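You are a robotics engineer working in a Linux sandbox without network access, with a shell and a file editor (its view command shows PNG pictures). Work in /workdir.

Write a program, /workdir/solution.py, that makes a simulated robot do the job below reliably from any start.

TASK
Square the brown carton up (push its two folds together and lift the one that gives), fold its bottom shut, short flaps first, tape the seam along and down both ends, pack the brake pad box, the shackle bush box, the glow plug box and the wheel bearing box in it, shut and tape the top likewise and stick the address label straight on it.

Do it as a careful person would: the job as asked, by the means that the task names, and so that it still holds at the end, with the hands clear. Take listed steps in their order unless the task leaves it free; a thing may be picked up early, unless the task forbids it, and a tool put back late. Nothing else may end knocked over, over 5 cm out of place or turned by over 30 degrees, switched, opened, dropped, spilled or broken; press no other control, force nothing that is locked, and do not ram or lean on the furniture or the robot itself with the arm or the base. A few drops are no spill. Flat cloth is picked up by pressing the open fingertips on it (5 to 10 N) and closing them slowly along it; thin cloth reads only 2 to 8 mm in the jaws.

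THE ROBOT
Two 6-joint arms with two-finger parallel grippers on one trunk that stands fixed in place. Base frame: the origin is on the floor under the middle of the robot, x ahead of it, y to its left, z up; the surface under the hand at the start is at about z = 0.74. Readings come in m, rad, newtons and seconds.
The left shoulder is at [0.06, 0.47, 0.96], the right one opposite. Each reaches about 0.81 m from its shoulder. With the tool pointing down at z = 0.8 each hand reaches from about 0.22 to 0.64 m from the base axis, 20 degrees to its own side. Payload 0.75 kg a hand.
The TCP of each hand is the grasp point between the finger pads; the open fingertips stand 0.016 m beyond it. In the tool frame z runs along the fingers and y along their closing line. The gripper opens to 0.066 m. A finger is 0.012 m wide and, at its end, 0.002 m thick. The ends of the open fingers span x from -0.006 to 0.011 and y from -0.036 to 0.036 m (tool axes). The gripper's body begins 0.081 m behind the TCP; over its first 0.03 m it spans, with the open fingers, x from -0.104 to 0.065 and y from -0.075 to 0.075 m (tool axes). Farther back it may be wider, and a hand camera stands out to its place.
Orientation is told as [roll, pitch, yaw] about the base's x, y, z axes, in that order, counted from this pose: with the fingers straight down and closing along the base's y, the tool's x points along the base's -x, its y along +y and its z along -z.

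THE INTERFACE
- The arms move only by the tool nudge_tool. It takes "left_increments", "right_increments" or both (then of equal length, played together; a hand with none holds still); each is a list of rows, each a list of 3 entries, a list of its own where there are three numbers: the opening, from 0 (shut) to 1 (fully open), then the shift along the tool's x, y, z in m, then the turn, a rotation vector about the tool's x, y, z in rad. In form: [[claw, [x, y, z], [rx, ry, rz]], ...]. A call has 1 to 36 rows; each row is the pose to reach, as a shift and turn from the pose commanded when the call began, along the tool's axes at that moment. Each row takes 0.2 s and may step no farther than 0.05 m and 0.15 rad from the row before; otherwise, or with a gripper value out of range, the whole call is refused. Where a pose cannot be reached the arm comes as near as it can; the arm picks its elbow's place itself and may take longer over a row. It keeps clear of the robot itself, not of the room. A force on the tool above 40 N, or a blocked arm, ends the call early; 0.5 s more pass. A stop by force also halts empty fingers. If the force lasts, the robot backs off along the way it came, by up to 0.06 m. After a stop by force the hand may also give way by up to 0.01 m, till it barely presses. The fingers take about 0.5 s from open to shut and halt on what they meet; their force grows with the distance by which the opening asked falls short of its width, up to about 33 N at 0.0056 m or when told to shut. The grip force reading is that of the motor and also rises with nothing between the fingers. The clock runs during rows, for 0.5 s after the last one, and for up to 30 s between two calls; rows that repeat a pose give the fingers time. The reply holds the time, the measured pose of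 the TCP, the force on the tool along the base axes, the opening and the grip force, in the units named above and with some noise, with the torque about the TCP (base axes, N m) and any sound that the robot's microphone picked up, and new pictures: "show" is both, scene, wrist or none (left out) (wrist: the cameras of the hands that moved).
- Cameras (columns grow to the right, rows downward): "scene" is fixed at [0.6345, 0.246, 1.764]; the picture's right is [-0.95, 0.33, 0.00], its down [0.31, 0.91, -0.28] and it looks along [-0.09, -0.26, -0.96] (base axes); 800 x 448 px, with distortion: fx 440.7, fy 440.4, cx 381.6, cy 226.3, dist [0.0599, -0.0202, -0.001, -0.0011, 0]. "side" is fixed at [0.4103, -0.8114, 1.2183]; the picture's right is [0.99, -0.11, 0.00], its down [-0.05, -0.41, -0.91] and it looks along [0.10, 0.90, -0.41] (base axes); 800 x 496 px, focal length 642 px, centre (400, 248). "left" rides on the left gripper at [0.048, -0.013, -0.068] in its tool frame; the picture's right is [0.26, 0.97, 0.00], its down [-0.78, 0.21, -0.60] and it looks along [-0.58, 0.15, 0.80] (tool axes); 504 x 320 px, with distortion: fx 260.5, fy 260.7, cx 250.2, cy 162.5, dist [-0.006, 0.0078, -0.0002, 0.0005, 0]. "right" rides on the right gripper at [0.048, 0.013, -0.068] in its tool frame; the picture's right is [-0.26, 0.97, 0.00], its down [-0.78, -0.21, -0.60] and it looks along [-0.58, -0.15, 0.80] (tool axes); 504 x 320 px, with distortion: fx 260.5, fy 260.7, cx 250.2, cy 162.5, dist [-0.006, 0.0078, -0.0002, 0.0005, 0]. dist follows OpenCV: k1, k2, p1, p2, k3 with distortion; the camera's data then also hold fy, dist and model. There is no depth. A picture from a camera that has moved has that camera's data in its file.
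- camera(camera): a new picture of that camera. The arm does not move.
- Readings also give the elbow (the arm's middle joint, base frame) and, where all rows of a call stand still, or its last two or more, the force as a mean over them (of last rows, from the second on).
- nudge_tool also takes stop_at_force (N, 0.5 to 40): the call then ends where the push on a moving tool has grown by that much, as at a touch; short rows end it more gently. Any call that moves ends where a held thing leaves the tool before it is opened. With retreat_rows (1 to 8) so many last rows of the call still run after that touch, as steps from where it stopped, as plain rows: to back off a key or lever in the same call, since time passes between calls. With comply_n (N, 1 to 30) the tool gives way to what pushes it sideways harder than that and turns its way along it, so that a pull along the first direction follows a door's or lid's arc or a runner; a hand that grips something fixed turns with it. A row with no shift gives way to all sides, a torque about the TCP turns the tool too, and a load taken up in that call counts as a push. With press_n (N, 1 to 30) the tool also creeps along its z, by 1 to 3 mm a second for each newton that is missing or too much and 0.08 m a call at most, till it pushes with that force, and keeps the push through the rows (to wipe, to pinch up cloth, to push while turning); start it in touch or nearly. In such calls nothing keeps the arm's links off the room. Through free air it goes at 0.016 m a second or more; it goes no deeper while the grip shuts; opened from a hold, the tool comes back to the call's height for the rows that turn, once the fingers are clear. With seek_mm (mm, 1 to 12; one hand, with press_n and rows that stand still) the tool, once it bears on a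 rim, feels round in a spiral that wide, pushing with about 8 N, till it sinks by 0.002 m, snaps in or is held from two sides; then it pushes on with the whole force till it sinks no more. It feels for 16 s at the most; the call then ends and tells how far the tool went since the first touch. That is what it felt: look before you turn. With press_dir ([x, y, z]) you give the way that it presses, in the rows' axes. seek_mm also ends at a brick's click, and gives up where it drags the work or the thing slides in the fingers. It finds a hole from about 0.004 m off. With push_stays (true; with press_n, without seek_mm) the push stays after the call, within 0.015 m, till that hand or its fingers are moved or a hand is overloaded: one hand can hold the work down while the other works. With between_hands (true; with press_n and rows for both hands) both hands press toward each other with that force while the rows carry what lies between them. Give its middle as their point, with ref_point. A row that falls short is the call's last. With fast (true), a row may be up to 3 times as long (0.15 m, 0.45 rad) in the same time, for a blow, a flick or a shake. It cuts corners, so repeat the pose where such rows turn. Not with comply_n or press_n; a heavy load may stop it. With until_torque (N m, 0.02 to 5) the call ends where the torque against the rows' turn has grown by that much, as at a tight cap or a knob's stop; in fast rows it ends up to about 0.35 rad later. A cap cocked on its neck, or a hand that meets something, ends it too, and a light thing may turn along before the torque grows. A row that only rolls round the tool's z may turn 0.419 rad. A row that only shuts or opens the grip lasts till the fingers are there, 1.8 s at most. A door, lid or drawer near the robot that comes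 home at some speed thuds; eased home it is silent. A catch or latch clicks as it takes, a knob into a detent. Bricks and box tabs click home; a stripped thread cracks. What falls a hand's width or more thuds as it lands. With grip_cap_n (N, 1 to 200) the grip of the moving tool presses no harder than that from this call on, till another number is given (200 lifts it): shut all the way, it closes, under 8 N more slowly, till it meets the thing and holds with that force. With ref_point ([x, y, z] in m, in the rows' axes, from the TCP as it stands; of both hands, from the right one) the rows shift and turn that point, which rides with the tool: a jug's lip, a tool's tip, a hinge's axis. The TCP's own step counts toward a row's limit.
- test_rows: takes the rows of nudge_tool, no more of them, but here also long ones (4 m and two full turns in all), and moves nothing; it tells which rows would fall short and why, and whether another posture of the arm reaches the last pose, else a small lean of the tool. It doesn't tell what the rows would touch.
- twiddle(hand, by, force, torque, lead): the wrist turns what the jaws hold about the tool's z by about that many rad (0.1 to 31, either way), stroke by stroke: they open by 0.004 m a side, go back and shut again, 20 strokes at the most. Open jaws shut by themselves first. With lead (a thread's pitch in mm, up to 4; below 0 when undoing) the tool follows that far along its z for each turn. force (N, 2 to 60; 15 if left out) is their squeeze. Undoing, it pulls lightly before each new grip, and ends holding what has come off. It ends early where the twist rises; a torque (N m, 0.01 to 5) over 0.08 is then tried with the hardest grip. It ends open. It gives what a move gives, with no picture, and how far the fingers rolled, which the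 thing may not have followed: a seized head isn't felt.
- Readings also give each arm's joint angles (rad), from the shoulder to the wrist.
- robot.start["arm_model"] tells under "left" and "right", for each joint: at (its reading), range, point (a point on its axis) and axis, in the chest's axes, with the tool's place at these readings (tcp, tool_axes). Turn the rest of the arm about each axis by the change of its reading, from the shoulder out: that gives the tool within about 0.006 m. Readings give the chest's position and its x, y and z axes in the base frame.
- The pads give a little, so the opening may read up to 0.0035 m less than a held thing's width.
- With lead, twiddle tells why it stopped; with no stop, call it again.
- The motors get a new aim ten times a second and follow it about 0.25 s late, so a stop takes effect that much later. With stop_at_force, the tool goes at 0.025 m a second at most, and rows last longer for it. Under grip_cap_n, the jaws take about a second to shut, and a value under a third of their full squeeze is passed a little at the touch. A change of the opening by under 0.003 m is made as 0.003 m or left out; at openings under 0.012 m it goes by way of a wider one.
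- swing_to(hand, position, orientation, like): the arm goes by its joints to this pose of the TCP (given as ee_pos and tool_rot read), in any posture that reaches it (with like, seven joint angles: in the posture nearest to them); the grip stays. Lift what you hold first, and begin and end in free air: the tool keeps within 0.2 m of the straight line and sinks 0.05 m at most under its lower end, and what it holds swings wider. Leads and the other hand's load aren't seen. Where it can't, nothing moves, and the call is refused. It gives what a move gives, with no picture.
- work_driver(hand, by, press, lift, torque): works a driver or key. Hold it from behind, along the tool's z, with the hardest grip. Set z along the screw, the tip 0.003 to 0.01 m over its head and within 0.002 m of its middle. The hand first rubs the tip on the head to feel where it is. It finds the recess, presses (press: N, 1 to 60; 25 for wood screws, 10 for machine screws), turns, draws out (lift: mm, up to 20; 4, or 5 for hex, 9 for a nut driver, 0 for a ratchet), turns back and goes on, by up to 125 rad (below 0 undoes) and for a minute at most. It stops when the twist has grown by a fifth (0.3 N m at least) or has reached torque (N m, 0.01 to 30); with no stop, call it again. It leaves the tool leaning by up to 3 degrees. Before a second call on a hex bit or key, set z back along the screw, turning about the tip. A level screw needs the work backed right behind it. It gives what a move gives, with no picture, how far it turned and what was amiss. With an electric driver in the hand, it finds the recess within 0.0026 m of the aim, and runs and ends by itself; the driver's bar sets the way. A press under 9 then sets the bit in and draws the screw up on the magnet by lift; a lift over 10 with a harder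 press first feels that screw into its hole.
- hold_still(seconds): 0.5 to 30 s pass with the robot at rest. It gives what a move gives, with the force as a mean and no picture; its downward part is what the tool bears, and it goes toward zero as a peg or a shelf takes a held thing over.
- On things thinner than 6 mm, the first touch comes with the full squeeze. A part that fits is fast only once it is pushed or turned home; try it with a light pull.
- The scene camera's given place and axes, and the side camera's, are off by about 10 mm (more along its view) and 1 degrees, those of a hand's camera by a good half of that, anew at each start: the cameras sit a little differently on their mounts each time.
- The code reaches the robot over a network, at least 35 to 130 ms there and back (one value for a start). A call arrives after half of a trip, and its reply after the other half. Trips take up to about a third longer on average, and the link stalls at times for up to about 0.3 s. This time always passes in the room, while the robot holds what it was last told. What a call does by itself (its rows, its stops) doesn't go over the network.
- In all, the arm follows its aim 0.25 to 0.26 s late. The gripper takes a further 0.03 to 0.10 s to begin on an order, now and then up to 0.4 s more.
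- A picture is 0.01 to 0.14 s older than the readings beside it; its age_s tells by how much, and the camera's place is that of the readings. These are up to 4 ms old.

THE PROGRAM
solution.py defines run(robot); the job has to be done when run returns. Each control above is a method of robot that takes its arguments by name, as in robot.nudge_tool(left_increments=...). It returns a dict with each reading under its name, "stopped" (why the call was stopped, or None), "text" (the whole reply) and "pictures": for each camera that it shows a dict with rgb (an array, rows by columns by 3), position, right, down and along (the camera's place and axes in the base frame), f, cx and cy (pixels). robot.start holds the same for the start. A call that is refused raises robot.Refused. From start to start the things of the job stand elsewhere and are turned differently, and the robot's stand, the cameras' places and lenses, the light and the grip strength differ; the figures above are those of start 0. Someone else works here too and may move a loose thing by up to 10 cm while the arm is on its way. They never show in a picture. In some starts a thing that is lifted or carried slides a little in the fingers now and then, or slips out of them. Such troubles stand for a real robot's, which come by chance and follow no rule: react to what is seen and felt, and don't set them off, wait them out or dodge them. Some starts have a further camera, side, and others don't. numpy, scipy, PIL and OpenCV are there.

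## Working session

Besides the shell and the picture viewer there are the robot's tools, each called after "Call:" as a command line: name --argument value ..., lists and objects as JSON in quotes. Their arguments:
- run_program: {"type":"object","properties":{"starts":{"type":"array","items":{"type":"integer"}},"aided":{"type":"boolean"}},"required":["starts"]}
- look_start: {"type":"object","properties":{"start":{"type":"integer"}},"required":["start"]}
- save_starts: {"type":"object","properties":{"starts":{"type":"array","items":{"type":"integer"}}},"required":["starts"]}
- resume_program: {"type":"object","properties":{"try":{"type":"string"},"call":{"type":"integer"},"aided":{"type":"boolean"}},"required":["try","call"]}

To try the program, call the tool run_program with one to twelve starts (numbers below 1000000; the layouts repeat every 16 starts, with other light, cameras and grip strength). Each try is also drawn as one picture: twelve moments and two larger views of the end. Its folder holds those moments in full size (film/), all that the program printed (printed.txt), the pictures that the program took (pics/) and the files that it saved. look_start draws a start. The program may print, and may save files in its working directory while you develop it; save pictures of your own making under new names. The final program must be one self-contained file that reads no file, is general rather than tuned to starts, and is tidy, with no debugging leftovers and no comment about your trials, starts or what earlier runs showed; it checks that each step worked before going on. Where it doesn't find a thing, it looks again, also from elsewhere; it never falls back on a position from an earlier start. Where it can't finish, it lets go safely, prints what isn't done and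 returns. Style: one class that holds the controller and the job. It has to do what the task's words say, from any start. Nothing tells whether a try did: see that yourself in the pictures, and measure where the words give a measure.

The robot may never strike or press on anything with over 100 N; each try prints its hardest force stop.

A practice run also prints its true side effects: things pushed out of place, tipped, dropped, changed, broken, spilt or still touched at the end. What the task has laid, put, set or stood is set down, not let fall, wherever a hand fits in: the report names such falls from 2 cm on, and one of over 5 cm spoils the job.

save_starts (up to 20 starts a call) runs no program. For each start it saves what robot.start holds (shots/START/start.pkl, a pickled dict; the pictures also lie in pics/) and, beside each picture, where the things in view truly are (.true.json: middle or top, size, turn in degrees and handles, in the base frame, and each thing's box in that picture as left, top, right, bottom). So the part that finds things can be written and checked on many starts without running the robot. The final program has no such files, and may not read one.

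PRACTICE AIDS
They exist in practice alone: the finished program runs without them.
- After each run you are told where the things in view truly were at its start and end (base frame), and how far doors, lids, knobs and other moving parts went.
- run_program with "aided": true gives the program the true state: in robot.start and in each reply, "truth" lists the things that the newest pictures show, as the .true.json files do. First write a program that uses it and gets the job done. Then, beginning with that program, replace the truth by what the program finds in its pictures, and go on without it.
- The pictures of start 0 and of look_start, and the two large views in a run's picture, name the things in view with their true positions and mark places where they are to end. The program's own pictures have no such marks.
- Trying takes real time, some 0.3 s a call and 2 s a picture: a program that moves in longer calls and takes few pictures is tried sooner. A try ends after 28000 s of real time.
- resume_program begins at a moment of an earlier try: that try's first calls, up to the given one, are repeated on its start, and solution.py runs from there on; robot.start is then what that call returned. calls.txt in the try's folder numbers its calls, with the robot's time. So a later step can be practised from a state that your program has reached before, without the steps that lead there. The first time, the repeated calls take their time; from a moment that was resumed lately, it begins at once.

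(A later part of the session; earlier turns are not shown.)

```bash
cd /workdir && ls src dev && wc -l src/* && cat src/00_head.py src/10_math.py src/15_shapes.py
```

```text
dev:
__pycache__
base0.py
build.sh
cal.py
core.py
crop.py
design.py
devjob.py
dry.py
dry2.py
ev1.py
fitarm.py
fric.py
job.py
lay.py
lg.sh
mont.py
ortho.py
plot.py
rect.py
roll.py
sfm.py
show.sh
sol_all.py
steps.py
sub.py
sum.py
t.py
top.py
vw.py

src:
00_head.py
10_math.py
15_shapes.py
20_calib.py
30_vision.py
40_control.py
60_square.py
62_flaps.py
64_tape.py
66_flip.py
70_pack.py
80_label.py
90_job.py
   68 src/00_head.py
  150 src/10_math.py
   57 src/15_shapes.py
   96 src/20_calib.py
  138 src/30_vision.py
  208 src/40_control.py
  129 src/60_square.py
   75 src/62_flaps.py
   96 src/64_tape.py
   77 src/66_flip.py
   96 src/70_pack.py
   57 src/80_label.py
   98 src/90_job.py
 1345 total
"""Squares a flat carton up, tapes its bottom, packs four boxes in it, tapes its top and labels it."""
from contextlib import suppress
from itertools import islice, product
from types import SimpleNamespace

import cv2
import numpy as np
from scipy.sparse import coo_matrix
from scipy.sparse.csgraph import connected_components
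from scipy.spatial.transform import Rotation

X, Y, Z = np.eye(3)
ZERO = np.zeros(3)
rad = np.radians

# ---- The robot
HANDS = ("left", "right")
CAMERAS = ("left", "right", "scene", "side")
SIDE = {"left": 1, "right": -1}
DOWN = np.diag([-1.0, 1.0, -1.0])
LINK_TO_TOOL = np.array([[0.0, 0, 1], [0, 1, 0], [-1, 0, 0]])
SHOULDER = {h: np.array([0.06, 0.47 * SIDE[h], 0.96]) for h in HANDS}
JOINT_SIGN = {"left": np.array([-1.0, 1, 1, -1, 1, -1]), "right": np.ones(6)}
JOINT_LOW = np.array([-3.054, -1.815, 0.035, -3.054, -1.833, -3.054])
JOINT_HIGH = np.array([3.054, 1.222, 3.107, 3.054, 2.199, 3.054])
UPPER_ARM, FOREARM, HAND_LENGTH = np.array([0.06, 0, 0.3]), 0.3, 0.1997
OPENING = 0.066
TIP = np.array([0.00475, 0, 0.016])  # middle of the fingers' ends, tool axes
NAIL = np.array([0.0095, 0, 0.016])  # their edge on the camera's side
# How the soft joints yield: to the links' weight, to their own friction, and to a load.
LINK_WEIGHT = 9.81 * np.array([0.9, 0.6, 0.9])
SAG = np.array([0, 2.1, 2.3, 15, 8, 0]) * 1e-3
FRICTION = np.array([4.3, 2.5, 9.0, 4, 3.3, 7]) * 1e-3
LOAD_FRICTION = np.array([0, 1.2, 0.1, 0, 0, 0]) * 1e-3
STIFFNESS = np.array([75.0, 250, 220, 50, 110, 15])
SHOULDER_TORQUE = 9.0  # about the upright axis; with more the arm counts as blocked
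# Joint poses that show the table from many sides while they exercise every joint.
SURVEY = {
    "left": [[0.3, 0.6, 1.0, 0.4, 1.9, -1.9], [-0.1, -0.2, 1.7, 0.5, 1.1, -1.9], [0.4, 0.4, 1.2, 0.0, 1.6, -0.8],
             [1.0, 0.0, 2.0, -0.6, 0.8, -0.8], [1.4, -0.4, 2.1, -0.7, 1.5, -0.7], [-0.6, -0.3, 2.3, 0.8, 1.8, 0.5],
             [0.4, 0.2, 1.9, 1.1, 1.0, 0.4], [0.7, 0.4, 0.9, 0.0, 1.5, 1.0], [0.5, 0.5, 1.2, 0.3, 1.7, 1.2],
             [0.4, 0.0, 1.7, 0.9, 0.9, 1.4]],
    "right": [[0.8, -0.1, 2.0, 0.9, 0.5, 1.9], [0.5, 0.4, 1.3, 0.6, 0.9, 1.9], [1.0, -0.1, 1.8, 0.0, 1.2, 1.0],
              [1.3, -0.2, 1.9, -0.4, 1.1, 1.0], [0.9, 0.5, 1.2, -0.8, 1.3, 0.7], [0.5, 0.7, 0.7, 0.6, 1.9, -0.2],
              [-0.4, -0.4, 2.3, 1.0, 1.5, 0.4], [0.6, 0.4, 1.1, -0.2, 1.5, -1.6], [0.4, -0.7, 2.3, 0.0, 0.5, -1.1],
              [0.2, -0.1, 1.7, 0.0, 1.6, 0.2]],
}
# Expected errors of a camera: six joint offsets, the shift and the turn of its mount.
WRIST_PRIOR = [0.02, 0.01, 0.01, 0.04, 0.04, 0.04] + [0.006] * 6
FIXED_PRIOR = [1.0] * 6 + [0.012] * 3 + [0.02] * 3

# ---- The things
TABLE = 0.74
LONG, SHORT, HEIGHT, FLAP = 0.223, 0.153, 0.101, 0.075  # the carton, between the middles of its walls
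FLOOR, RIM = 0.748, 0.845  # of the upright carton
BOXES = {"brake pad box": (0.1, 0.052, 0.038), "shackle bush box": (0.08, 0.044, 0.04),
         "glow plug box": (0.1, 0.036, 0.024), "wheel bearing box": (0.056, 0.056, 0.022)}
BOX_COLOURS = dict(zip(BOXES, ("red", "green", "yellow", "blue")))
# A colour meets all of its rows: a * log(red / green) + b * log(blue / green) + c * log(green) > d.
COLOURS = {"red": [(1, 0, 0, 0.55), (1, 1, 0, 0.3)], "green": [(-1, 0, 0, 0.17), (0, -1, 0, 0.17)],
           "yellow": [(-1, 0, 0, -0.25), (1, 0, 0, -0.1), (-1, -1, 0, 0.38)], "blue": [(-1, 1, 0, 0.4), (0, 1, 0, 0.2)],
           "orange": [(1, 0, 0, 0.17), (0, -1, 0, 0.6), (0, 0, 1, 4)], "white": [(0, 1, 0, -0.17), (0, 0, 1, 5.1)]}
LABEL, FEEDER = (0.114, 0.076), (0.118, 0.12, 0.075)
# The boxes go in a heap in the middle, clear of the short flaps' swing: how far along, and how high over the floor.
SLOTS = {"brake pad box": (-0.027, 0), "shackle bush box": (0.031, 0),
         "glow plug box": (0.002, 0.04), "wheel bearing box": (0.002, 0.064)}
SPOT, SKEW = np.array([0.385, -0.135, TABLE]), rad(-15)  # where and how turned both hands reach all of the carton


# ---- Geometry

def unit(v):
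    return np.asarray(v, float) / np.linalg.norm(v)


def spin(vector):
    return Rotation.from_rotvec(vector).as_matrix()


def rotvec(R):
    return Rotation.from_matrix(R).as_rotvec()


def rot_x(a):
    return np.array([[1, 0, 0], [0, np.cos(a), -np.sin(a)], [0, np.sin(a), np.cos(a)]])


def rot_y(a):
    return np.array([[np.cos(a), 0, np.sin(a)], [0, 1, 0], [-np.sin(a), 0, np.cos(a)]])


def rot_z(a):
    return np.array([[np.cos(a), -np.sin(a), 0], [np.sin(a), np.cos(a), 0], [0, 0, 1]])


def wrap(angle, period=np.pi):
    return (angle + period / 2) % period - period / 2


def at_height(point, z):
    return np.array([point[0], point[1], z])


def slant(direction, degrees):
    """The upright tipped toward a level direction."""
    return Z * np.cos(rad(degrees)) + np.asarray(direction) * np.sin(rad(degrees))


def tool(back, camera):
    """Tool axes from the way back along the fingers and the side that the hand's camera is on."""
    z = -unit(back)
    x = unit(camera - z * (camera @ z))
    return np.column_stack([x, np.cross(z, x), z])


def goal(point, R, grip=None, force=ZERO, by=ZERO):
    """A waypoint that brings the tool's point `by` to `point`, pushing with `force`."""
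    return SimpleNamespace(p=np.asarray(point, float) - R @ by, R=R, grip=grip, force=np.asarray(force, float))


def shifted(w, shift, grip=None, force=ZERO):
    return goal(w.p + shift, w.R, w.grip if grip is None else grip, force)


def blend(a, b, t):
    return goal(a.p + (b.p - a.p) * t, spin(rotvec(b.R @ a.R.T) * t) @ a.R, b.grip, a.force + (b.force - a.force) * t)


def steps(a, b, step, turn):
    """How many rows it takes from waypoint a to waypoint b."""
    spans = (np.linalg.norm(b.p - a.p) / step, np.linalg.norm(rotvec(b.R @ a.R.T)) / turn,
             np.linalg.norm(b.force - a.force) / 4)
    return max(1, int(np.ceil(max(spans) - 1e-6)))


# ---- The arms' kinematics

def chain(hand, q):
    """Elbow, wrist, TCP and tool axes at these joint angles."""
    a = q * JOINT_SIGN[hand]
    R = rot_z(a[0]) @ rot_y(a[1])
    elbow = SHOULDER[hand] + R @ UPPER_ARM
    R = R @ rot_y(a[2] - np.pi / 2)
    wrist = elbow + FOREARM * R[:, 0]
    R = R @ rot_x(a[3]) @ rot_y(a[4]) @ rot_x(a[5]) @ LINK_TO_TOOL
    return elbow, wrist, wrist + HAND_LENGTH * R[:, 2], R


def forward(hand, q):
    return chain(hand, q)[2:]


def postures(hand, p, R):
    """The joint angles that give this pose, for both bends of the wrist; none if it is too far."""
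    w = p - HAND_LENGTH * R[:, 2] - SHOULDER[hand]
    reach, upper, crank = np.linalg.norm(w), np.linalg.norm(UPPER_ARM), np.arctan2(UPPER_ARM[0], UPPER_ARM[2])
    if not 0.05 < reach < upper + FOREARM - 1e-4:
        return []
    a0 = np.arctan2(w[1], w[0])
    a1 = np.arccos(w[2] / reach) - np.arccos((upper ** 2 + reach ** 2 - FOREARM ** 2) / (2 * upper * reach)) - crank
    a2 = np.pi - np.arccos((upper ** 2 + FOREARM ** 2 - reach ** 2) / (2 * upper * FOREARM)) + crank
    M = (rot_z(a0) @ rot_y(a1 + a2 - np.pi / 2)).T @ R @ LINK_TO_TOOL.T
    return [JOINT_SIGN[hand] * [a0, a1, a2, np.arctan2(s * M[1, 0], -s * M[2, 0]),
                                s * np.arccos(np.clip(M[0, 0], -1, 1)), np.arctan2(s * M[0, 1], s * M[0, 2])]
            for s in (1, -1)]


def nearest_posture(hand, p, R, near):
    return min(postures(hand, p, R), key=lambda q: np.abs(q - near).sum(), default=None)


def ease(q):
    """How far a posture is from the joints' limits and from a stretched elbow (rad)."""
    return min((q - JOINT_LOW).min(), (JOINT_HIGH - q).min(), q[2] - 0.4)


def best_posture(hand, way, offsets):
    """The posture to begin a way in, and the least ease that it leaves along the way."""
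    dense = [blend(a, b, t) for a, b in zip(way, way[1:]) for t in np.linspace(0, 1, steps(a, b, 0.03, 0.12) + 1)[1:]]
    best = None, -9
    for first in postures(hand, way[0].p, way[0].R):
        q, least = first, min(ease(first - offsets), 0.3 + 0.01 * np.sign(first[4]))
        for w in dense:
            last, q = q, nearest_posture(hand, w.p, w.R, q)
            if q is None:
                return None, -9
            least = min(least, ease(q - offsets), 0.9 - np.abs(q - last).max())
        if least > best[1]:
            best = first, least
    return best


def within_reach(hand, w, by=TIP, margin=0.1):
    """The waypoint, leaning about the tool's point `by` toward the shoulder as far as the reach demands."""
    point = w.p + w.R @ by
    axis = unit(np.cross(-w.R[:, 2], SHOULDER[hand] - point))
    for angle in rad(np.arange(0, 46, 2)):
        leaning = goal(point, spin(angle * axis) @ w.R, w.grip, w.force, by)
        if max(map(ease, postures(hand, leaning.p, leaning.R)), default=0) > margin:
            return leaning
    return w


def yielding(hand, q, direction, force, moment):
    """How far the command has to lead the joints for them to stand at q, having come from `direction`."""
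    def state(angles):
        elbow, wrist, p, R = chain(hand, angles)
        return LINK_WEIGHT @ [elbow[2], wrist[2], wrist[2] + 0.07 * R[2, 2]], p, R

    energy, p, R = state(q)
    weight, load = np.zeros(6), np.zeros(6)
    for j in range(6):
        e, pj, Rj = state(q + 1e-5 * np.eye(6)[j])
        D = Rj @ R.T
        weight[j] = (e - energy) / 1e-5
        load[j] = (force @ (pj - p) + moment @ [D[2, 1], D[0, 2], D[1, 0]]) / 1e-5
    return SAG * weight + direction * (FRICTION + LOAD_FRICTION * np.abs(weight)) + load / STIFFNESS


# ---- Shapes

def block(centre, axes, size):
    return SimpleNamespace(centre=np.asarray(centre, float), axes=axes, size=np.asarray(size, float))


def grid(*spans):
    """Points that fill a box, each span given as (from, to, count)."""
    return np.stack(np.meshgrid(*[np.linspace(*span) for span in spans]), -1).reshape(-1, 3)


def hand_points(width):
    """Points on the fingers and the body of a hand whose jaws stand `width` apart, in tool axes."""
    fingers = [[x, side * y, TIP[2] - depth]
               for side in (1, -1) for depth in (0, 0.007, 0.014, 0.022, 0.03, 0.04, 0.05, 0.065, 0.08)
               for x in (-0.4 * depth, 0, NAIL[0] + 0.12 * depth) for y in (width / 2, width / 2 + 0.002 + 0.42 * depth)]
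    return np.vstack([fingers, grid((-0.027, 0.027, 3), (-0.078, 0.078, 9), (-0.102, -0.078, 2)),
                      grid((0.04, 0.066, 2), (-0.022, 0.022, 3), (-0.095, -0.068, 2)),
                      grid((-0.122, -0.04, 5), (-0.022, 0.022, 3), (-0.14, -0.088, 4)),
                      grid((-0.035, 0.035, 3), (-0.035, 0.035, 3), (-0.23, -0.12, 7))])


def clearance(points, blocks):
    """The least distance of points from blocks; below zero where they are inside."""
    least = 1.0
    for b in blocks:
        out = np.abs((points - b.centre) @ b.axes) - b.size / 2
        least = min(least, (np.linalg.norm(np.maximum(out, 0), axis=1) + np.minimum(out.max(1), 0)).min())
    return least


def hand_clearance(way, blocks):
    """How far a hand keeps from blocks along a way, with the openings that the way gives."""
    poses = [blend(a, b, t) for a, b in zip(way, way[1:]) for t in np.linspace(0, 1, steps(a, b, 0.02, 0.2) + 1)]
    return clearance(np.vstack([w.p + hand_points(OPENING * w.grip) @ w.R.T for w in poses]), blocks)


def footprint(centre, yaw, length, width):
    """Points low over the table that fill an oblong."""
    points = grid((-length / 2, length / 2, 15), (-width / 2, width / 2, 15), (0.01, 0.01, 1))
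    return at_height(centre, TABLE) + points @ rot_z(yaw).T


def gun_blocks(gun):
    axes, foot = rot_z(gun.yaw), at_height(gun.centre, TABLE)
    return [block(foot + axes @ middle, axes @ rot_z(rad(turn)), size) for middle, turn, size in (
        ([0.004, 0, 0], 0, [0.128, 0.024, 0.09]), ([0.16, -0.025, 0], 0, [0.18, 0.045, 0.12]),
        *[([0.126, 0.026, 0], turn, [0.106, 0.044, 0.12]) for turn in (0, 45, 90, 135)])]


def open_carton_blocks(carton):
    """The room that the upright carton takes with its long flaps spread."""
    axes = rot_z(carton.yaw)
    flaps = [block(at_height(carton.centre, RIM) + side * SHORT / 2 * axes[:, 1] + FLAP / 2 * slant(side * axes[:, 1], 60),
                   axes @ rot_x(-side * rad(60)), [LONG, 0.02, FLAP]) for side in (1, -1)]
    return flaps + [block(at_height(carton.centre, TABLE + 0.09), axes, [LONG + 0.006, SHORT + 0.006, 0.18])]
```

```bash
cd /workdir && cat src/20_calib.py src/30_vision.py
```

```text
# ---- Calibration from pictures

def camera_pose(view, errors):
    """Where a camera truly was, given the errors of its arm's joints and of its mount."""
    if view.name not in HANDS:
        return view.position + errors[6:9], spin(errors[9:]) @ view.axes
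    p, R = forward(view.name, view.joints + errors[:6])
    return p + R @ (view.mount[0] + errors[6:9]), R @ spin(errors[9:]) @ view.mount[1]


def rays(points, axes):
    d = np.c_[points, np.ones(len(points))] @ np.swapaxes(axes, -1, -2)
    return d / np.linalg.norm(d, axis=1, keepdims=True)


def features(view, mask):
    grey = cv2.createCLAHE(2, (4, 4)).apply(cv2.cvtColor(view.rgb, cv2.COLOR_RGB2GRAY))
    keys, words = cv2.SIFT_create(1500, 4, 0.02, enable_precise_upscale=True).detectAndCompute(grey, mask)
    if len(keys) < 2:
        return np.zeros((2, 2)), np.zeros((2, 128), np.float32)
    points = (np.array([k.pt for k in keys]) - view.K[:2, 2]) / np.diag(view.K)[:2]
    return points, np.sqrt(words / np.maximum(words.sum(1, keepdims=True), 1))


def match(one, other, seen, known):
    """Index pairs of the features that two views share."""
    likeness = seen[1] @ known[1].T
    a, b = np.arange(len(likeness)), likeness.argmax(1)
    best, good = likeness[a, b], likeness.argmax(0)[b] == a
    likeness[a, b] = 0
    good &= 1 - best < 0.64 * (1 - likeness.max(1))
    skew = np.cross(rays(seen[0], one.axes), rays(known[0][b], other.axes)) @ unit(one.position - other.position)
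    pairs = np.c_[a, b][good & (np.abs(skew) < 0.2)]
    if len(pairs) >= 12:
        _, kept = cv2.findEssentialMat(seen[0][pairs[:, 0]], known[0][pairs[:, 1]], np.eye(3), cv2.RANSAC, 0.999, 0.005)
        if kept is not None and kept.sum() >= 12:
            return pairs[kept[:, 0] > 0]
    return pairs[:0]


def tracks(views, masks):
    """Sightings (view, landmark, image point) of the landmarks that three or more views share."""
    found = [features(v, masks.get(v.name)) for v in views]
    first = np.cumsum([0] + [len(f[0]) for f in found])
    links = np.vstack([match(views[i], views[j], found[i], found[j]) + first[[i, j]]
                       for i in range(len(views)) for j in range(i)])
    graph = coo_matrix((np.ones(len(links)), links.T), shape=(first[-1], first[-1]))
    mark = connected_components(graph, directed=False)[1]
    view = np.repeat(np.arange(len(views)), np.diff(first))
    count = np.bincount(mark)
    keep = ((count >= 3) & (count == np.bincount(np.unique(np.c_[mark, view], axis=0)[:, 0])))[mark]
    return view[keep], np.unique(mark[keep], return_inverse=True)[1], np.vstack([f[0] for f in found])[keep]


def adjust(views, view, mark, seen):
    """Bundle adjustment: the errors of every camera, and what is left of each sighting's miss (px)."""
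    def per_mark(values):
        total = np.zeros((mark.max() + 1,) + values.shape[1:])
        np.add.at(total, mark, values)
        return total

    slots = [CAMERAS.index(v.name) for v in views]
    prior = np.array(2 * WRIST_PRIOR + 2 * FIXED_PRIOR) ** -2
    focal = np.array([v.K[0, 0] for v in views])[view]
    errors = np.zeros((4, 12))
    ray = np.vstack([rays(seen[view == i], v.axes) for i, v in enumerate(views)])
    across = np.eye(3) - ray[:, :, None] * ray[:, None]
    origin = np.array([v.position for v in views])[view, :, None]
    marks = np.linalg.solve(per_mark(across) + 1e-6 * np.eye(3), per_mark(across @ origin))[..., 0]
    for slack in np.repeat([30, 15, 8, 4, 2, 1, 1, 1], 3):
        P, R = map(np.array, zip(*[camera_pose(v, errors[k]) for v, k in zip(views, slots)]))
        effect = np.zeros((len(views), 6, 48))
        for i, (v, k) in enumerate(zip(views, slots)):
            for j in range(12):
                p, axes = camera_pose(v, errors[k] + 1e-5 * np.eye(12)[j])
                effect[i, :, 12 * k + j] = np.r_[p - P[i], rotvec(axes @ R[i].T)] / 1e-5
        offset = marks[mark] - P[view]
        local = np.einsum("nji,nj->ni", R[view], offset)
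        depth = np.maximum(local[:, 2:], 0.05)
        miss = (local[:, :2] / depth - seen) * focal[:, None]
        size = np.linalg.norm(miss, axis=1)
        weight = 2 * (local[:, 2] > 0.05) / np.hypot(1, size / slack)
        slope = np.concatenate([np.tile(np.eye(2), (len(view), 1, 1)), -(local[:, :2] / depth)[..., None]], 2)
        by_mark = slope @ R[view].transpose(0, 2, 1) * (weight * focal / depth[:, 0])[:, None, None]
        by_error = np.concatenate([-by_mark, np.cross(by_mark, offset[:, None])], 2) @ effect[view]
        miss, back = (miss * weight[:, None])[..., None], by_mark.transpose(0, 2, 1)
        inverse = np.linalg.inv(per_mark(back @ by_mark) + 100 * np.eye(3))
        mixed, pull = per_mark(back @ by_error), per_mark(back @ miss)
        J, W = by_error.reshape(-1, 48), mixed.reshape(-1, 48)
        change = np.linalg.solve(J.T @ J + np.diag(prior) - W.T @ (inverse @ mixed).reshape(-1, 48),
                                 W.T @ (inverse @ pull).ravel() - J.T @ miss.ravel() - prior * errors.ravel())
        errors += change.reshape(4, 12)
        marks -= (inverse @ (pull + (mixed @ change)[..., None]))[..., 0]
    return dict(zip(CAMERAS, errors)), size



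# ---- Fitting models to pictures
# A model turns rows of parameters into faces (each a corner and its two sides) and into coloured points.

def colour_map(rgb, colour):
    """How well each pixel has one of the colours that are named, from 0 to 1."""
    red, green, blue = cv2.split(np.log(cv2.GaussianBlur(rgb, (0, 0), 0.7) + np.float32(12)))
    u, v = red - green, blue - green
    return np.clip(0.5 + 5 * np.max([np.min([a * u + b * v + c * green - least for a, b, c, least in COLOURS[name]], 0)
                                     for name in colour.split()], 0), 0, 1)


def edge_map(rgb):
    """How clearly an edge runs through each pixel, for eight directions; the dark robot's are left out."""
    logs = cv2.GaussianBlur(np.log(rgb + np.float32(20)), (0, 0), 1)
    dx, dy = cv2.Sobel(logs, -1, 1, 0), cv2.Sobel(logs, -1, 0, 1)
    tensor = cv2.GaussianBlur(np.dstack([(a * b).sum(2) for a, b in ((dx, dx), (dx, dy), (dy, dy))]), (0, 0), 0.8)
    turns = np.arange(8) * np.pi / 4
    sharp = np.maximum(tensor @ np.float32([-1 - 2 * np.cos(turns), -4 * np.sin(turns), -1 + 2 * np.cos(turns)]), 0)
    return sharp / (sharp + 0.2)


def project(view, points):
    local = (points - view.pose[0]) @ view.pose[1]
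    return local[..., :2] / np.maximum(local[..., 2:], 1e-3) * np.diag(view.K)[:2] + view.K[:2, 2]


def sample(picture, pixels, *layer):
    """The picture's values at pixel places, and which of these lie inside it."""
    column, row = np.moveaxis(np.rint(pixels).astype(int), -1, 0)
    inside = (row >= 0) & (row < picture.shape[0]) & (column >= 0) & (column < picture.shape[1])
    return picture[(row * inside, column * inside) + layer] * inside, inside


def hidden(eye, points, faces):
    """Which points, given for each row of faces, lie behind a face."""
    frames = faces[:, :, [1, 2, 0]] - [ZERO, ZERO, eye]
    s, t, depth = np.moveaxis((points - eye)[:, None] @ np.linalg.inv(frames), -1, 0)
    return ((depth > 1.004) & (np.minimum(s, t) > 0.01) & (np.maximum(s, t) < depth - 0.01)).any(1)


def edge_samples(view, edges, faces):
    """An edge map's values along the faces' edges, and which of them the view shows."""
    corner, a, b = np.moveaxis(faces, 2, 0)
    starts, sides = np.hstack([corner, corner, corner + a, corner + b]), np.hstack([a, b, b, a])
    points = (starts[:, :, None] + np.linspace(0.08, 0.92, 7)[:, None] * sides[:, :, None]).reshape(len(faces), -1, 3)
    pixels = project(view, points)
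    run = pixels[:, 1::7] - pixels[:, ::7]
    direction = np.rint(np.arctan2(run[..., 1], run[..., 0]) * 8 / np.pi).astype(int) % 8
    values, inside = sample(edges, pixels, np.repeat(direction, 7, 1))
    shown = inside & ~hidden(view.pose[0], points, faces)
    return values * shown, shown


def fit(views, model, start, spread, crowd=1200):
    """The parameters within start ± spread that suit the views best, found by evolution from coarse to fine."""
    def blurred(picture, view, blur):
        width = blur * view.K[0, 0] / np.linalg.norm(middle - view.pose[0])
        if picture.ndim == 2:
            return cv2.GaussianBlur(picture, (0, 0), width)
        return cv2.GaussianBlur(picture, (0, 0), width) - cv2.blur(picture, (int(3 * width + 6) * 2 + 1,) * 2)

    def score(rows):
        (faces, points), total = model(rows), np.zeros(len(rows))
        for view, layers in zip(views, soft):
            if faces is not None:
                total += edge_samples(view, layers["edges"], faces)[0].mean(1) * (2 + 400 * blur)
            for colour in points:
                total += sample(layers[colour], project(view, points[colour]))[0].mean(1)
        return total

    start, spread, random = np.array(start, float), np.array(spread, float), np.random.default_rng(0)
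    faces, points = model(start[None])
    middle = (faces[:, :, 0] if faces is not None else next(iter(points.values()))).mean((0, 1))
    maps = [{"edges": edge_map(v.rgb)} if faces is not None else {} for v in views]
    for view, layers in zip(views, maps):
        layers.update({colour: colour_map(view.rgb, colour) for colour in points})
    rows = np.vstack([start, start + spread * random.uniform(-1, 1, (crowd, len(start)))])
    for blur in (0.008, 0.003, 0.001):
        soft = [{name: blurred(picture, view, blur) for name, picture in layers.items()} for view, layers in zip(views, maps)]
        for _ in range(7):
            best = rows[np.argsort(-np.concatenate([score(part) for part in np.array_split(rows, 1 + len(rows) // 300)]))[:12]]
            parents, mates = best[random.integers(12, size=(2, 120))]
            rows = np.where(random.random(parents.shape) < 0.25, mates, parents)
            size = spread * np.exp(random.uniform(-5, -0.7, (120, 1))) * (random.random(rows.shape) < 2.5 / len(start))
            rows = np.vstack([best, np.clip(rows + size * random.normal(size=rows.shape), start - spread, start + spread)])
    faces, points = model(best[:1])
    shares = {colour: [sample(layers[colour], project(v, points[colour]))[0].mean() for v, layers in zip(views, maps)] for colour in points}
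    if faces is not None:
        seen = [edge_samples(v, cv2.dilate(layers["edges"], None), faces) for v, layers in zip(views, maps)]
        shares["edges"] = [values.sum() / max(shown.sum(), shown.size / 5) for values, shown in seen]
    return best[0], {name: np.sort(share)[-2:].mean() for name, share in shares.items()}


def heading(yaw):
    return np.stack([np.cos(yaw), np.sin(yaw), 0 * yaw], -1)


def placed(rows, points, z=TABLE):
    """Points of a thing whose x, y and yaw head each row."""
    along = heading(rows[:, 2])
    return np.c_[rows[:, :2], np.full(len(rows), z)][:, None] + points @ np.stack([along, np.cross(Z, along), 0 * along + Z], 1)


def sleeve(middle, a, b, c):
    """The four faces that run along c from round the parallelogram a, b."""
    middle, a, b, c = np.broadcast_arrays(middle, a, b, c)
    corner = middle - (a + b) / 2
    return np.stack([np.stack([corner + shift, side, c], 1) for shift, side in ((0, a), (a, b), (a + b, -a), (b, -b))], 1)


def lying_carton(rows):
    """Rows: x, y and yaw of the long wall that lies on the table, and the angle of the short walls to it."""
    along, shear = heading(rows[:, 2]), rows[:, 3:]
    across, length = np.cross(Z, along), HEIGHT + 2 * FLAP
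    up = (SHORT - 0.003 * np.cos(shear)) * (Z * np.sin(shear) - across * np.cos(shear))
    middle = np.c_[rows[:, :2], np.full(len(rows), TABLE + 0.003)] + up / 2 - length / 2 * along
    return sleeve(middle, (LONG - 0.003 * np.cos(shear)) * across, up, length * along), {}


def standing_carton(rows, rim):
    """Rows: x, y, yaw, the angle between the walls, and how far the right, far, left and near flaps are folded in."""
    walls = sleeve(np.c_[rows[:, :2], np.full(len(rows), TABLE)], LONG * heading(rows[:, 2]),
                   SHORT * heading(rows[:, 2] + rows[:, 3]), (rim - TABLE) * Z)
    corner, side, up = np.moveaxis(walls, 2, 0)
    along, angles = side / np.linalg.norm(side, axis=2, keepdims=True), rows[:, 4:, None]
    hinge = corner + up + 0.003 * along - np.outer([0, 0.005, 0, 0.005], Z)
    flaps = np.stack([hinge, side - 0.006 * along, FLAP * (Z * np.cos(angles) + np.cross(Z, along) * np.sin(angles))], 2)
    return np.hstack([walls, flaps]), {}


def lying_box(rows, size, colour):
    """Rows: x, y, yaw and the height of the box's underside."""
    along = heading(rows[:, 2])
    faces = sleeve(np.c_[rows[:, :2], rows[:, 3] + size[2] / 2] - size[0] / 2 * along, size[1] * np.cross(Z, along), size[2] * Z, size[0] * along)
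    points = placed(rows, grid((-0.45, 0.45, 7), (-0.43, 0.43, 5), (0.1, 0.92, 3)) * size, 0) + rows[:, None, 3:] * Z
    return faces, {colour: points, colour + " white": points}
```

```bash
cd /workdir && cat src/40_control.py
```

```text
class CartonJob:
    """The controller of both arms and the job that they do. A step that fails raises RuntimeError."""

    def __init__(self, robot):
        self.robot = robot
        self.reply = robot.start
        self.cameras = [name for name in CAMERAS if name in robot.start["pictures"]]
        self.errors = {name: np.zeros(12) for name in CAMERAS}
        self.posture = {h: self.joints(h) for h in HANDS}
        self.aim = {h: goal(*self.pose(h), grip=1.0) for h in HANDS}
        self.command = dict(self.aim)
        self.direction = {h: np.zeros(6) for h in HANDS}
        self.load = {h: None for h in HANDS}
        self.adrift = set()  # hands whose commanded pose is known only roughly
        self.heard = ""

    # ---- Readings

    def call(self, name, **arguments):
        reply = getattr(self.robot, name)(**arguments)
        self.reply = {**self.reply, **reply}
        self.heard += " ".join(line for line in reply["text"].split("\n") if "heard" in line)
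        return reply

    def read_pose(self, hand):
        turn = Rotation.from_euler("xyz", self.reply[hand + "_tool_rot"]).as_matrix()
        return np.array(self.reply[hand + "_ee_pos"]), turn @ DOWN

    def joints(self, hand):
        """The joint angles as they are read."""
        coarse = np.delete(self.reply[hand + "_joint angles"], 2)
        fine = nearest_posture(hand, *self.read_pose(hand), coarse)
        return fine if fine is not None and np.abs(fine - coarse).max() < 0.01 else coarse

    def pose(self, hand):
        """Where the tool truly is."""
        return forward(hand, self.joints(hand) + self.errors[hand][:6])

    def where(self, hand, point=TIP):
        p, R = self.pose(hand)
        return p + R @ point

    def opening(self, hand):
        return self.reply[hand + "_opening"]

    # ---- Motion

    def lead(self, hand, q, force, grip):
        """The pose to command so that the arm truly stands at q and pushes with `force`."""
        self.direction[hand] = np.clip(self.direction[hand] + (q - self.posture[hand]) / 0.003, -1, 1)
        self.posture[hand] = q
        moment, load = ZERO, self.load[hand]
        if load:
            R = forward(hand, q)[1]
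            moment = np.cross(R @ load.point, force) + np.cross(R @ load.middle, load.weight * Z)
            force = force + load.weight * Z
        lead = yielding(hand, q, self.direction[hand], force, moment)
        return goal(*forward(hand, q - self.errors[hand][:6] + lead), grip)

    def swing(self, hand, q):
        """Goes to a posture by the joints, which also makes the commanded pose known again."""
        grip = self.aim[hand].grip
        command = self.lead(hand, q, ZERO, grip)
        self.call("swing_to", hand=hand, position=command.p.tolist(), like=np.insert(q, 2, 0).tolist(),
                  orientation=Rotation.from_matrix(command.R @ DOWN).as_euler("xyz").tolist())
        self.command[hand], self.aim[hand] = command, goal(*forward(hand, q), grip)
        self.adrift.discard(hand)

    def recover(self, hand, known):
        """Takes up the place where a stop has left the arm; `known` if that is the commanded pose now."""
        q = self.joints(hand) + self.errors[hand][:6]
        grip = self.command[hand].grip
        self.posture[hand], self.direction[hand] = q, np.zeros(6)
        self.aim[hand], self.command[hand] = goal(*self.pose(hand), grip), goal(*self.read_pose(hand), grip)
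        self.adrift.add(hand)
        if not known:
            with suppress(self.robot.Refused):
                self.swing(hand, q)

    def play(self, commands, hold, **options):
        """Sends commanded poses, the same number for each hand, in as few calls as may be."""
        rows, last = [], {h: self.command[h] for h in commands}
        for poses in zip(*commands.values()):
            target = dict(zip(commands, poses))
            count = max(steps(last[h], target[h], 0.049, 0.148) for h in target)
            rows += [{h: blend(last[h], target[h], (i + 1) / count) for h in target} for i in range(count)]
            last = target
        rows += [last] * hold
        while rows:
            count = 1
            while count < min(36, len(rows)) and all(
                    np.linalg.norm(rotvec(self.command[h].R.T @ w.R)) < 2.9 for h, w in rows[count].items()):
                count += 1
            for h in commands:
                base = self.command[h]
                options[h + "_increments"] = [[float(row[h].grip), (base.R.T @ (row[h].p - base.p)).tolist(),
                                               rotvec(base.R.T @ row[h].R).tolist()] for row in rows[:count]]
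            reply = self.call("nudge_tool", **options)
            self.command.update(rows[count - 1])
            if reply["stopped"] or "out of reach" in reply["text"]:
                for h in HANDS if reply["stopped"] else commands:
                    self.recover(h, "measured one" in reply["text"])
                raise RuntimeError("a move ended early: " + str(reply["stopped"] or "out of reach"))
            rows = rows[count:]

    def move(self, ways, step=0.03, turn=0.12, hold=0, **options):
        """Moves hands in step along straight lines through their waypoints."""
        aim, posture, path = dict(self.aim), dict(self.posture), {h: [] for h in ways}
        for points in zip(*ways.values()):
            count = max(steps(aim[h], w, step, turn) for h, w in zip(ways, points))
            for h, w in zip(ways, points):
                w = shifted(w, ZERO, aim[h].grip if w.grip is None else w.grip, w.force)
                for i in range(count):
                    on = blend(aim[h], w, (i + 1) / count)
                    posture[h] = nearest_posture(h, on.p, on.R, posture[h])
                    if posture[h] is None:
                        raise RuntimeError(f"the {h} hand cannot reach {on.p.round(2)}")
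                    path[h].append((posture[h], on.force, on.grip))
                aim[h] = w
        self.aim = aim
        self.play({h: [self.lead(h, *row) for row in path[h]] for h in ways}, hold, **options)

    def go(self, hand, *way, **options):
        self.move({hand: way}, **options)

    def grip(self, hand, opening, hold=3, **options):
        self.go(hand, shifted(self.aim[hand], ZERO, opening, self.aim[hand].force), hold=hold, **options)

    def travel(self, postures_wanted, grips=None, hold=0):
        """Moves hands through free air, straight in their joints."""
        for h, q in postures_wanted.items():
            if h in self.adrift:
                with suppress(self.robot.Refused):
                    self.swing(h, self.posture[h])
            if q[4] * self.posture[h][4] < 0:
                self.swing(h, q)
        start = dict(self.posture)
        count = 1 + int(max(np.abs(q - start[h]).max() for h, q in postures_wanted.items()) / 0.1)
        commands = {}
        for h, q in postures_wanted.items():
            self.aim[h] = goal(*forward(h, q), (grips or {}).get(h, self.aim[h].grip))
            commands[h] = [self.lead(h, on, ZERO, self.aim[h].grip) for on in np.linspace(start[h], q, count + 1)[1:]]
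        self.play(commands, hold)

    def plan(self, hand, way):
        return best_posture(hand, way, self.errors[hand][:6])

    def easiest(self, hand, ways):
        """The first of the ways that a hand can go with ease, else the best."""
        return max(ways, key=lambda way: min(self.plan(hand, way)[1], 0.06))

    def begin(self, ways):
        """Travels to the first waypoints, in postures that serve for the whole ways."""
        firsts = {h: self.plan(h, way) for h, way in ways.items()}
        for h, (_, least) in firsts.items():
            if least < 0:
                raise RuntimeError(f"the {h} hand cannot go the way from {ways[h][0].p.round(2)}")
        self.travel({h: q for h, (q, _) in firsts.items()}, {h: way[0].grip for h, way in ways.items()})

    def park(self, *hands):
        """Takes hands up beside the work, where their cameras look at it."""
        rest = {h: goal(SPOT + [-0.02, 0.31 * SIDE[h], 0.34], tool(Z, SIDE[h] * Y)) for h in hands or HANDS}
        self.travel({h: postures(h, w.p, w.R)[0] for h, w in rest.items()}, {h: 1.0 for h in rest}, hold=1)

    # ---- Pictures

    def view(self, name, picture):
        U, _, V = np.linalg.svd(np.column_stack([picture["right"], picture["down"], picture["along"]]))
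        K = np.array([[picture["f"], 0, picture["cx"]], [0, picture.get("fy", picture["f"]), picture["cy"]], [0, 0, 1]])
        maps = cv2.initUndistortRectifyMap(K, np.array(picture.get("dist", np.zeros(5))), None, K, picture["rgb"].shape[1::-1], cv2.CV_32F)
        rgb = cv2.remap(picture["rgb"], *maps, cv2.INTER_CUBIC, borderMode=cv2.BORDER_REPLICATE)
        view = SimpleNamespace(name=name, rgb=rgb, K=K, position=np.array(picture["position"]), axes=U @ V)
        if name in HANDS:
            p, R = self.read_pose(name)
            view.joints, view.mount = self.joints(name), (R.T @ (view.position - p), R.T @ view.axes)
        view.arms = {h: self.joints(h) for h in HANDS}
        view.pose = camera_pose(view, self.errors[name])
        return view

    def look(self, *names):
        names = [name for name in names or CAMERAS if name in self.cameras]
        return [self.view(name, self.call("camera", camera=name)["pictures"][name]) for name in names]

    def calibrate(self):
        """Looks round the table and works the errors of the joints and cameras out from the pictures."""
        views = [self.view(name, picture) for name, picture in self.robot.start["pictures"].items()]
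        for h in HANDS:
            self.swing(h, self.posture[h])
        for left, right in zip(SURVEY["left"], SURVEY["right"]):
            self.travel({"left": np.array(left), "right": np.array(right)}, hold=1)
            views += self.look(*HANDS)
        self.park()
        views += self.look(*HANDS)
        masks = {}
        for h in HANDS:
            fingers = np.percentile([v.rgb.max(2) for v in views if v.name == h], 75, axis=0) < 60
            masks[h] = cv2.erode((~fingers).astype(np.uint8), np.ones((9, 9)))
        self.errors, misses = adjust(views, *tracks(views, masks))
        if np.median(misses) > 1:
            raise RuntimeError("the pictures do not agree with each other")
        for v in views:
            v.pose = camera_pose(v, self.errors[v.name])
        for h in HANDS:
            self.posture[h] = self.posture[h] + self.errors[h][:6]
            self.aim[h] = goal(*forward(h, self.posture[h]), 1.0)
        return views
```

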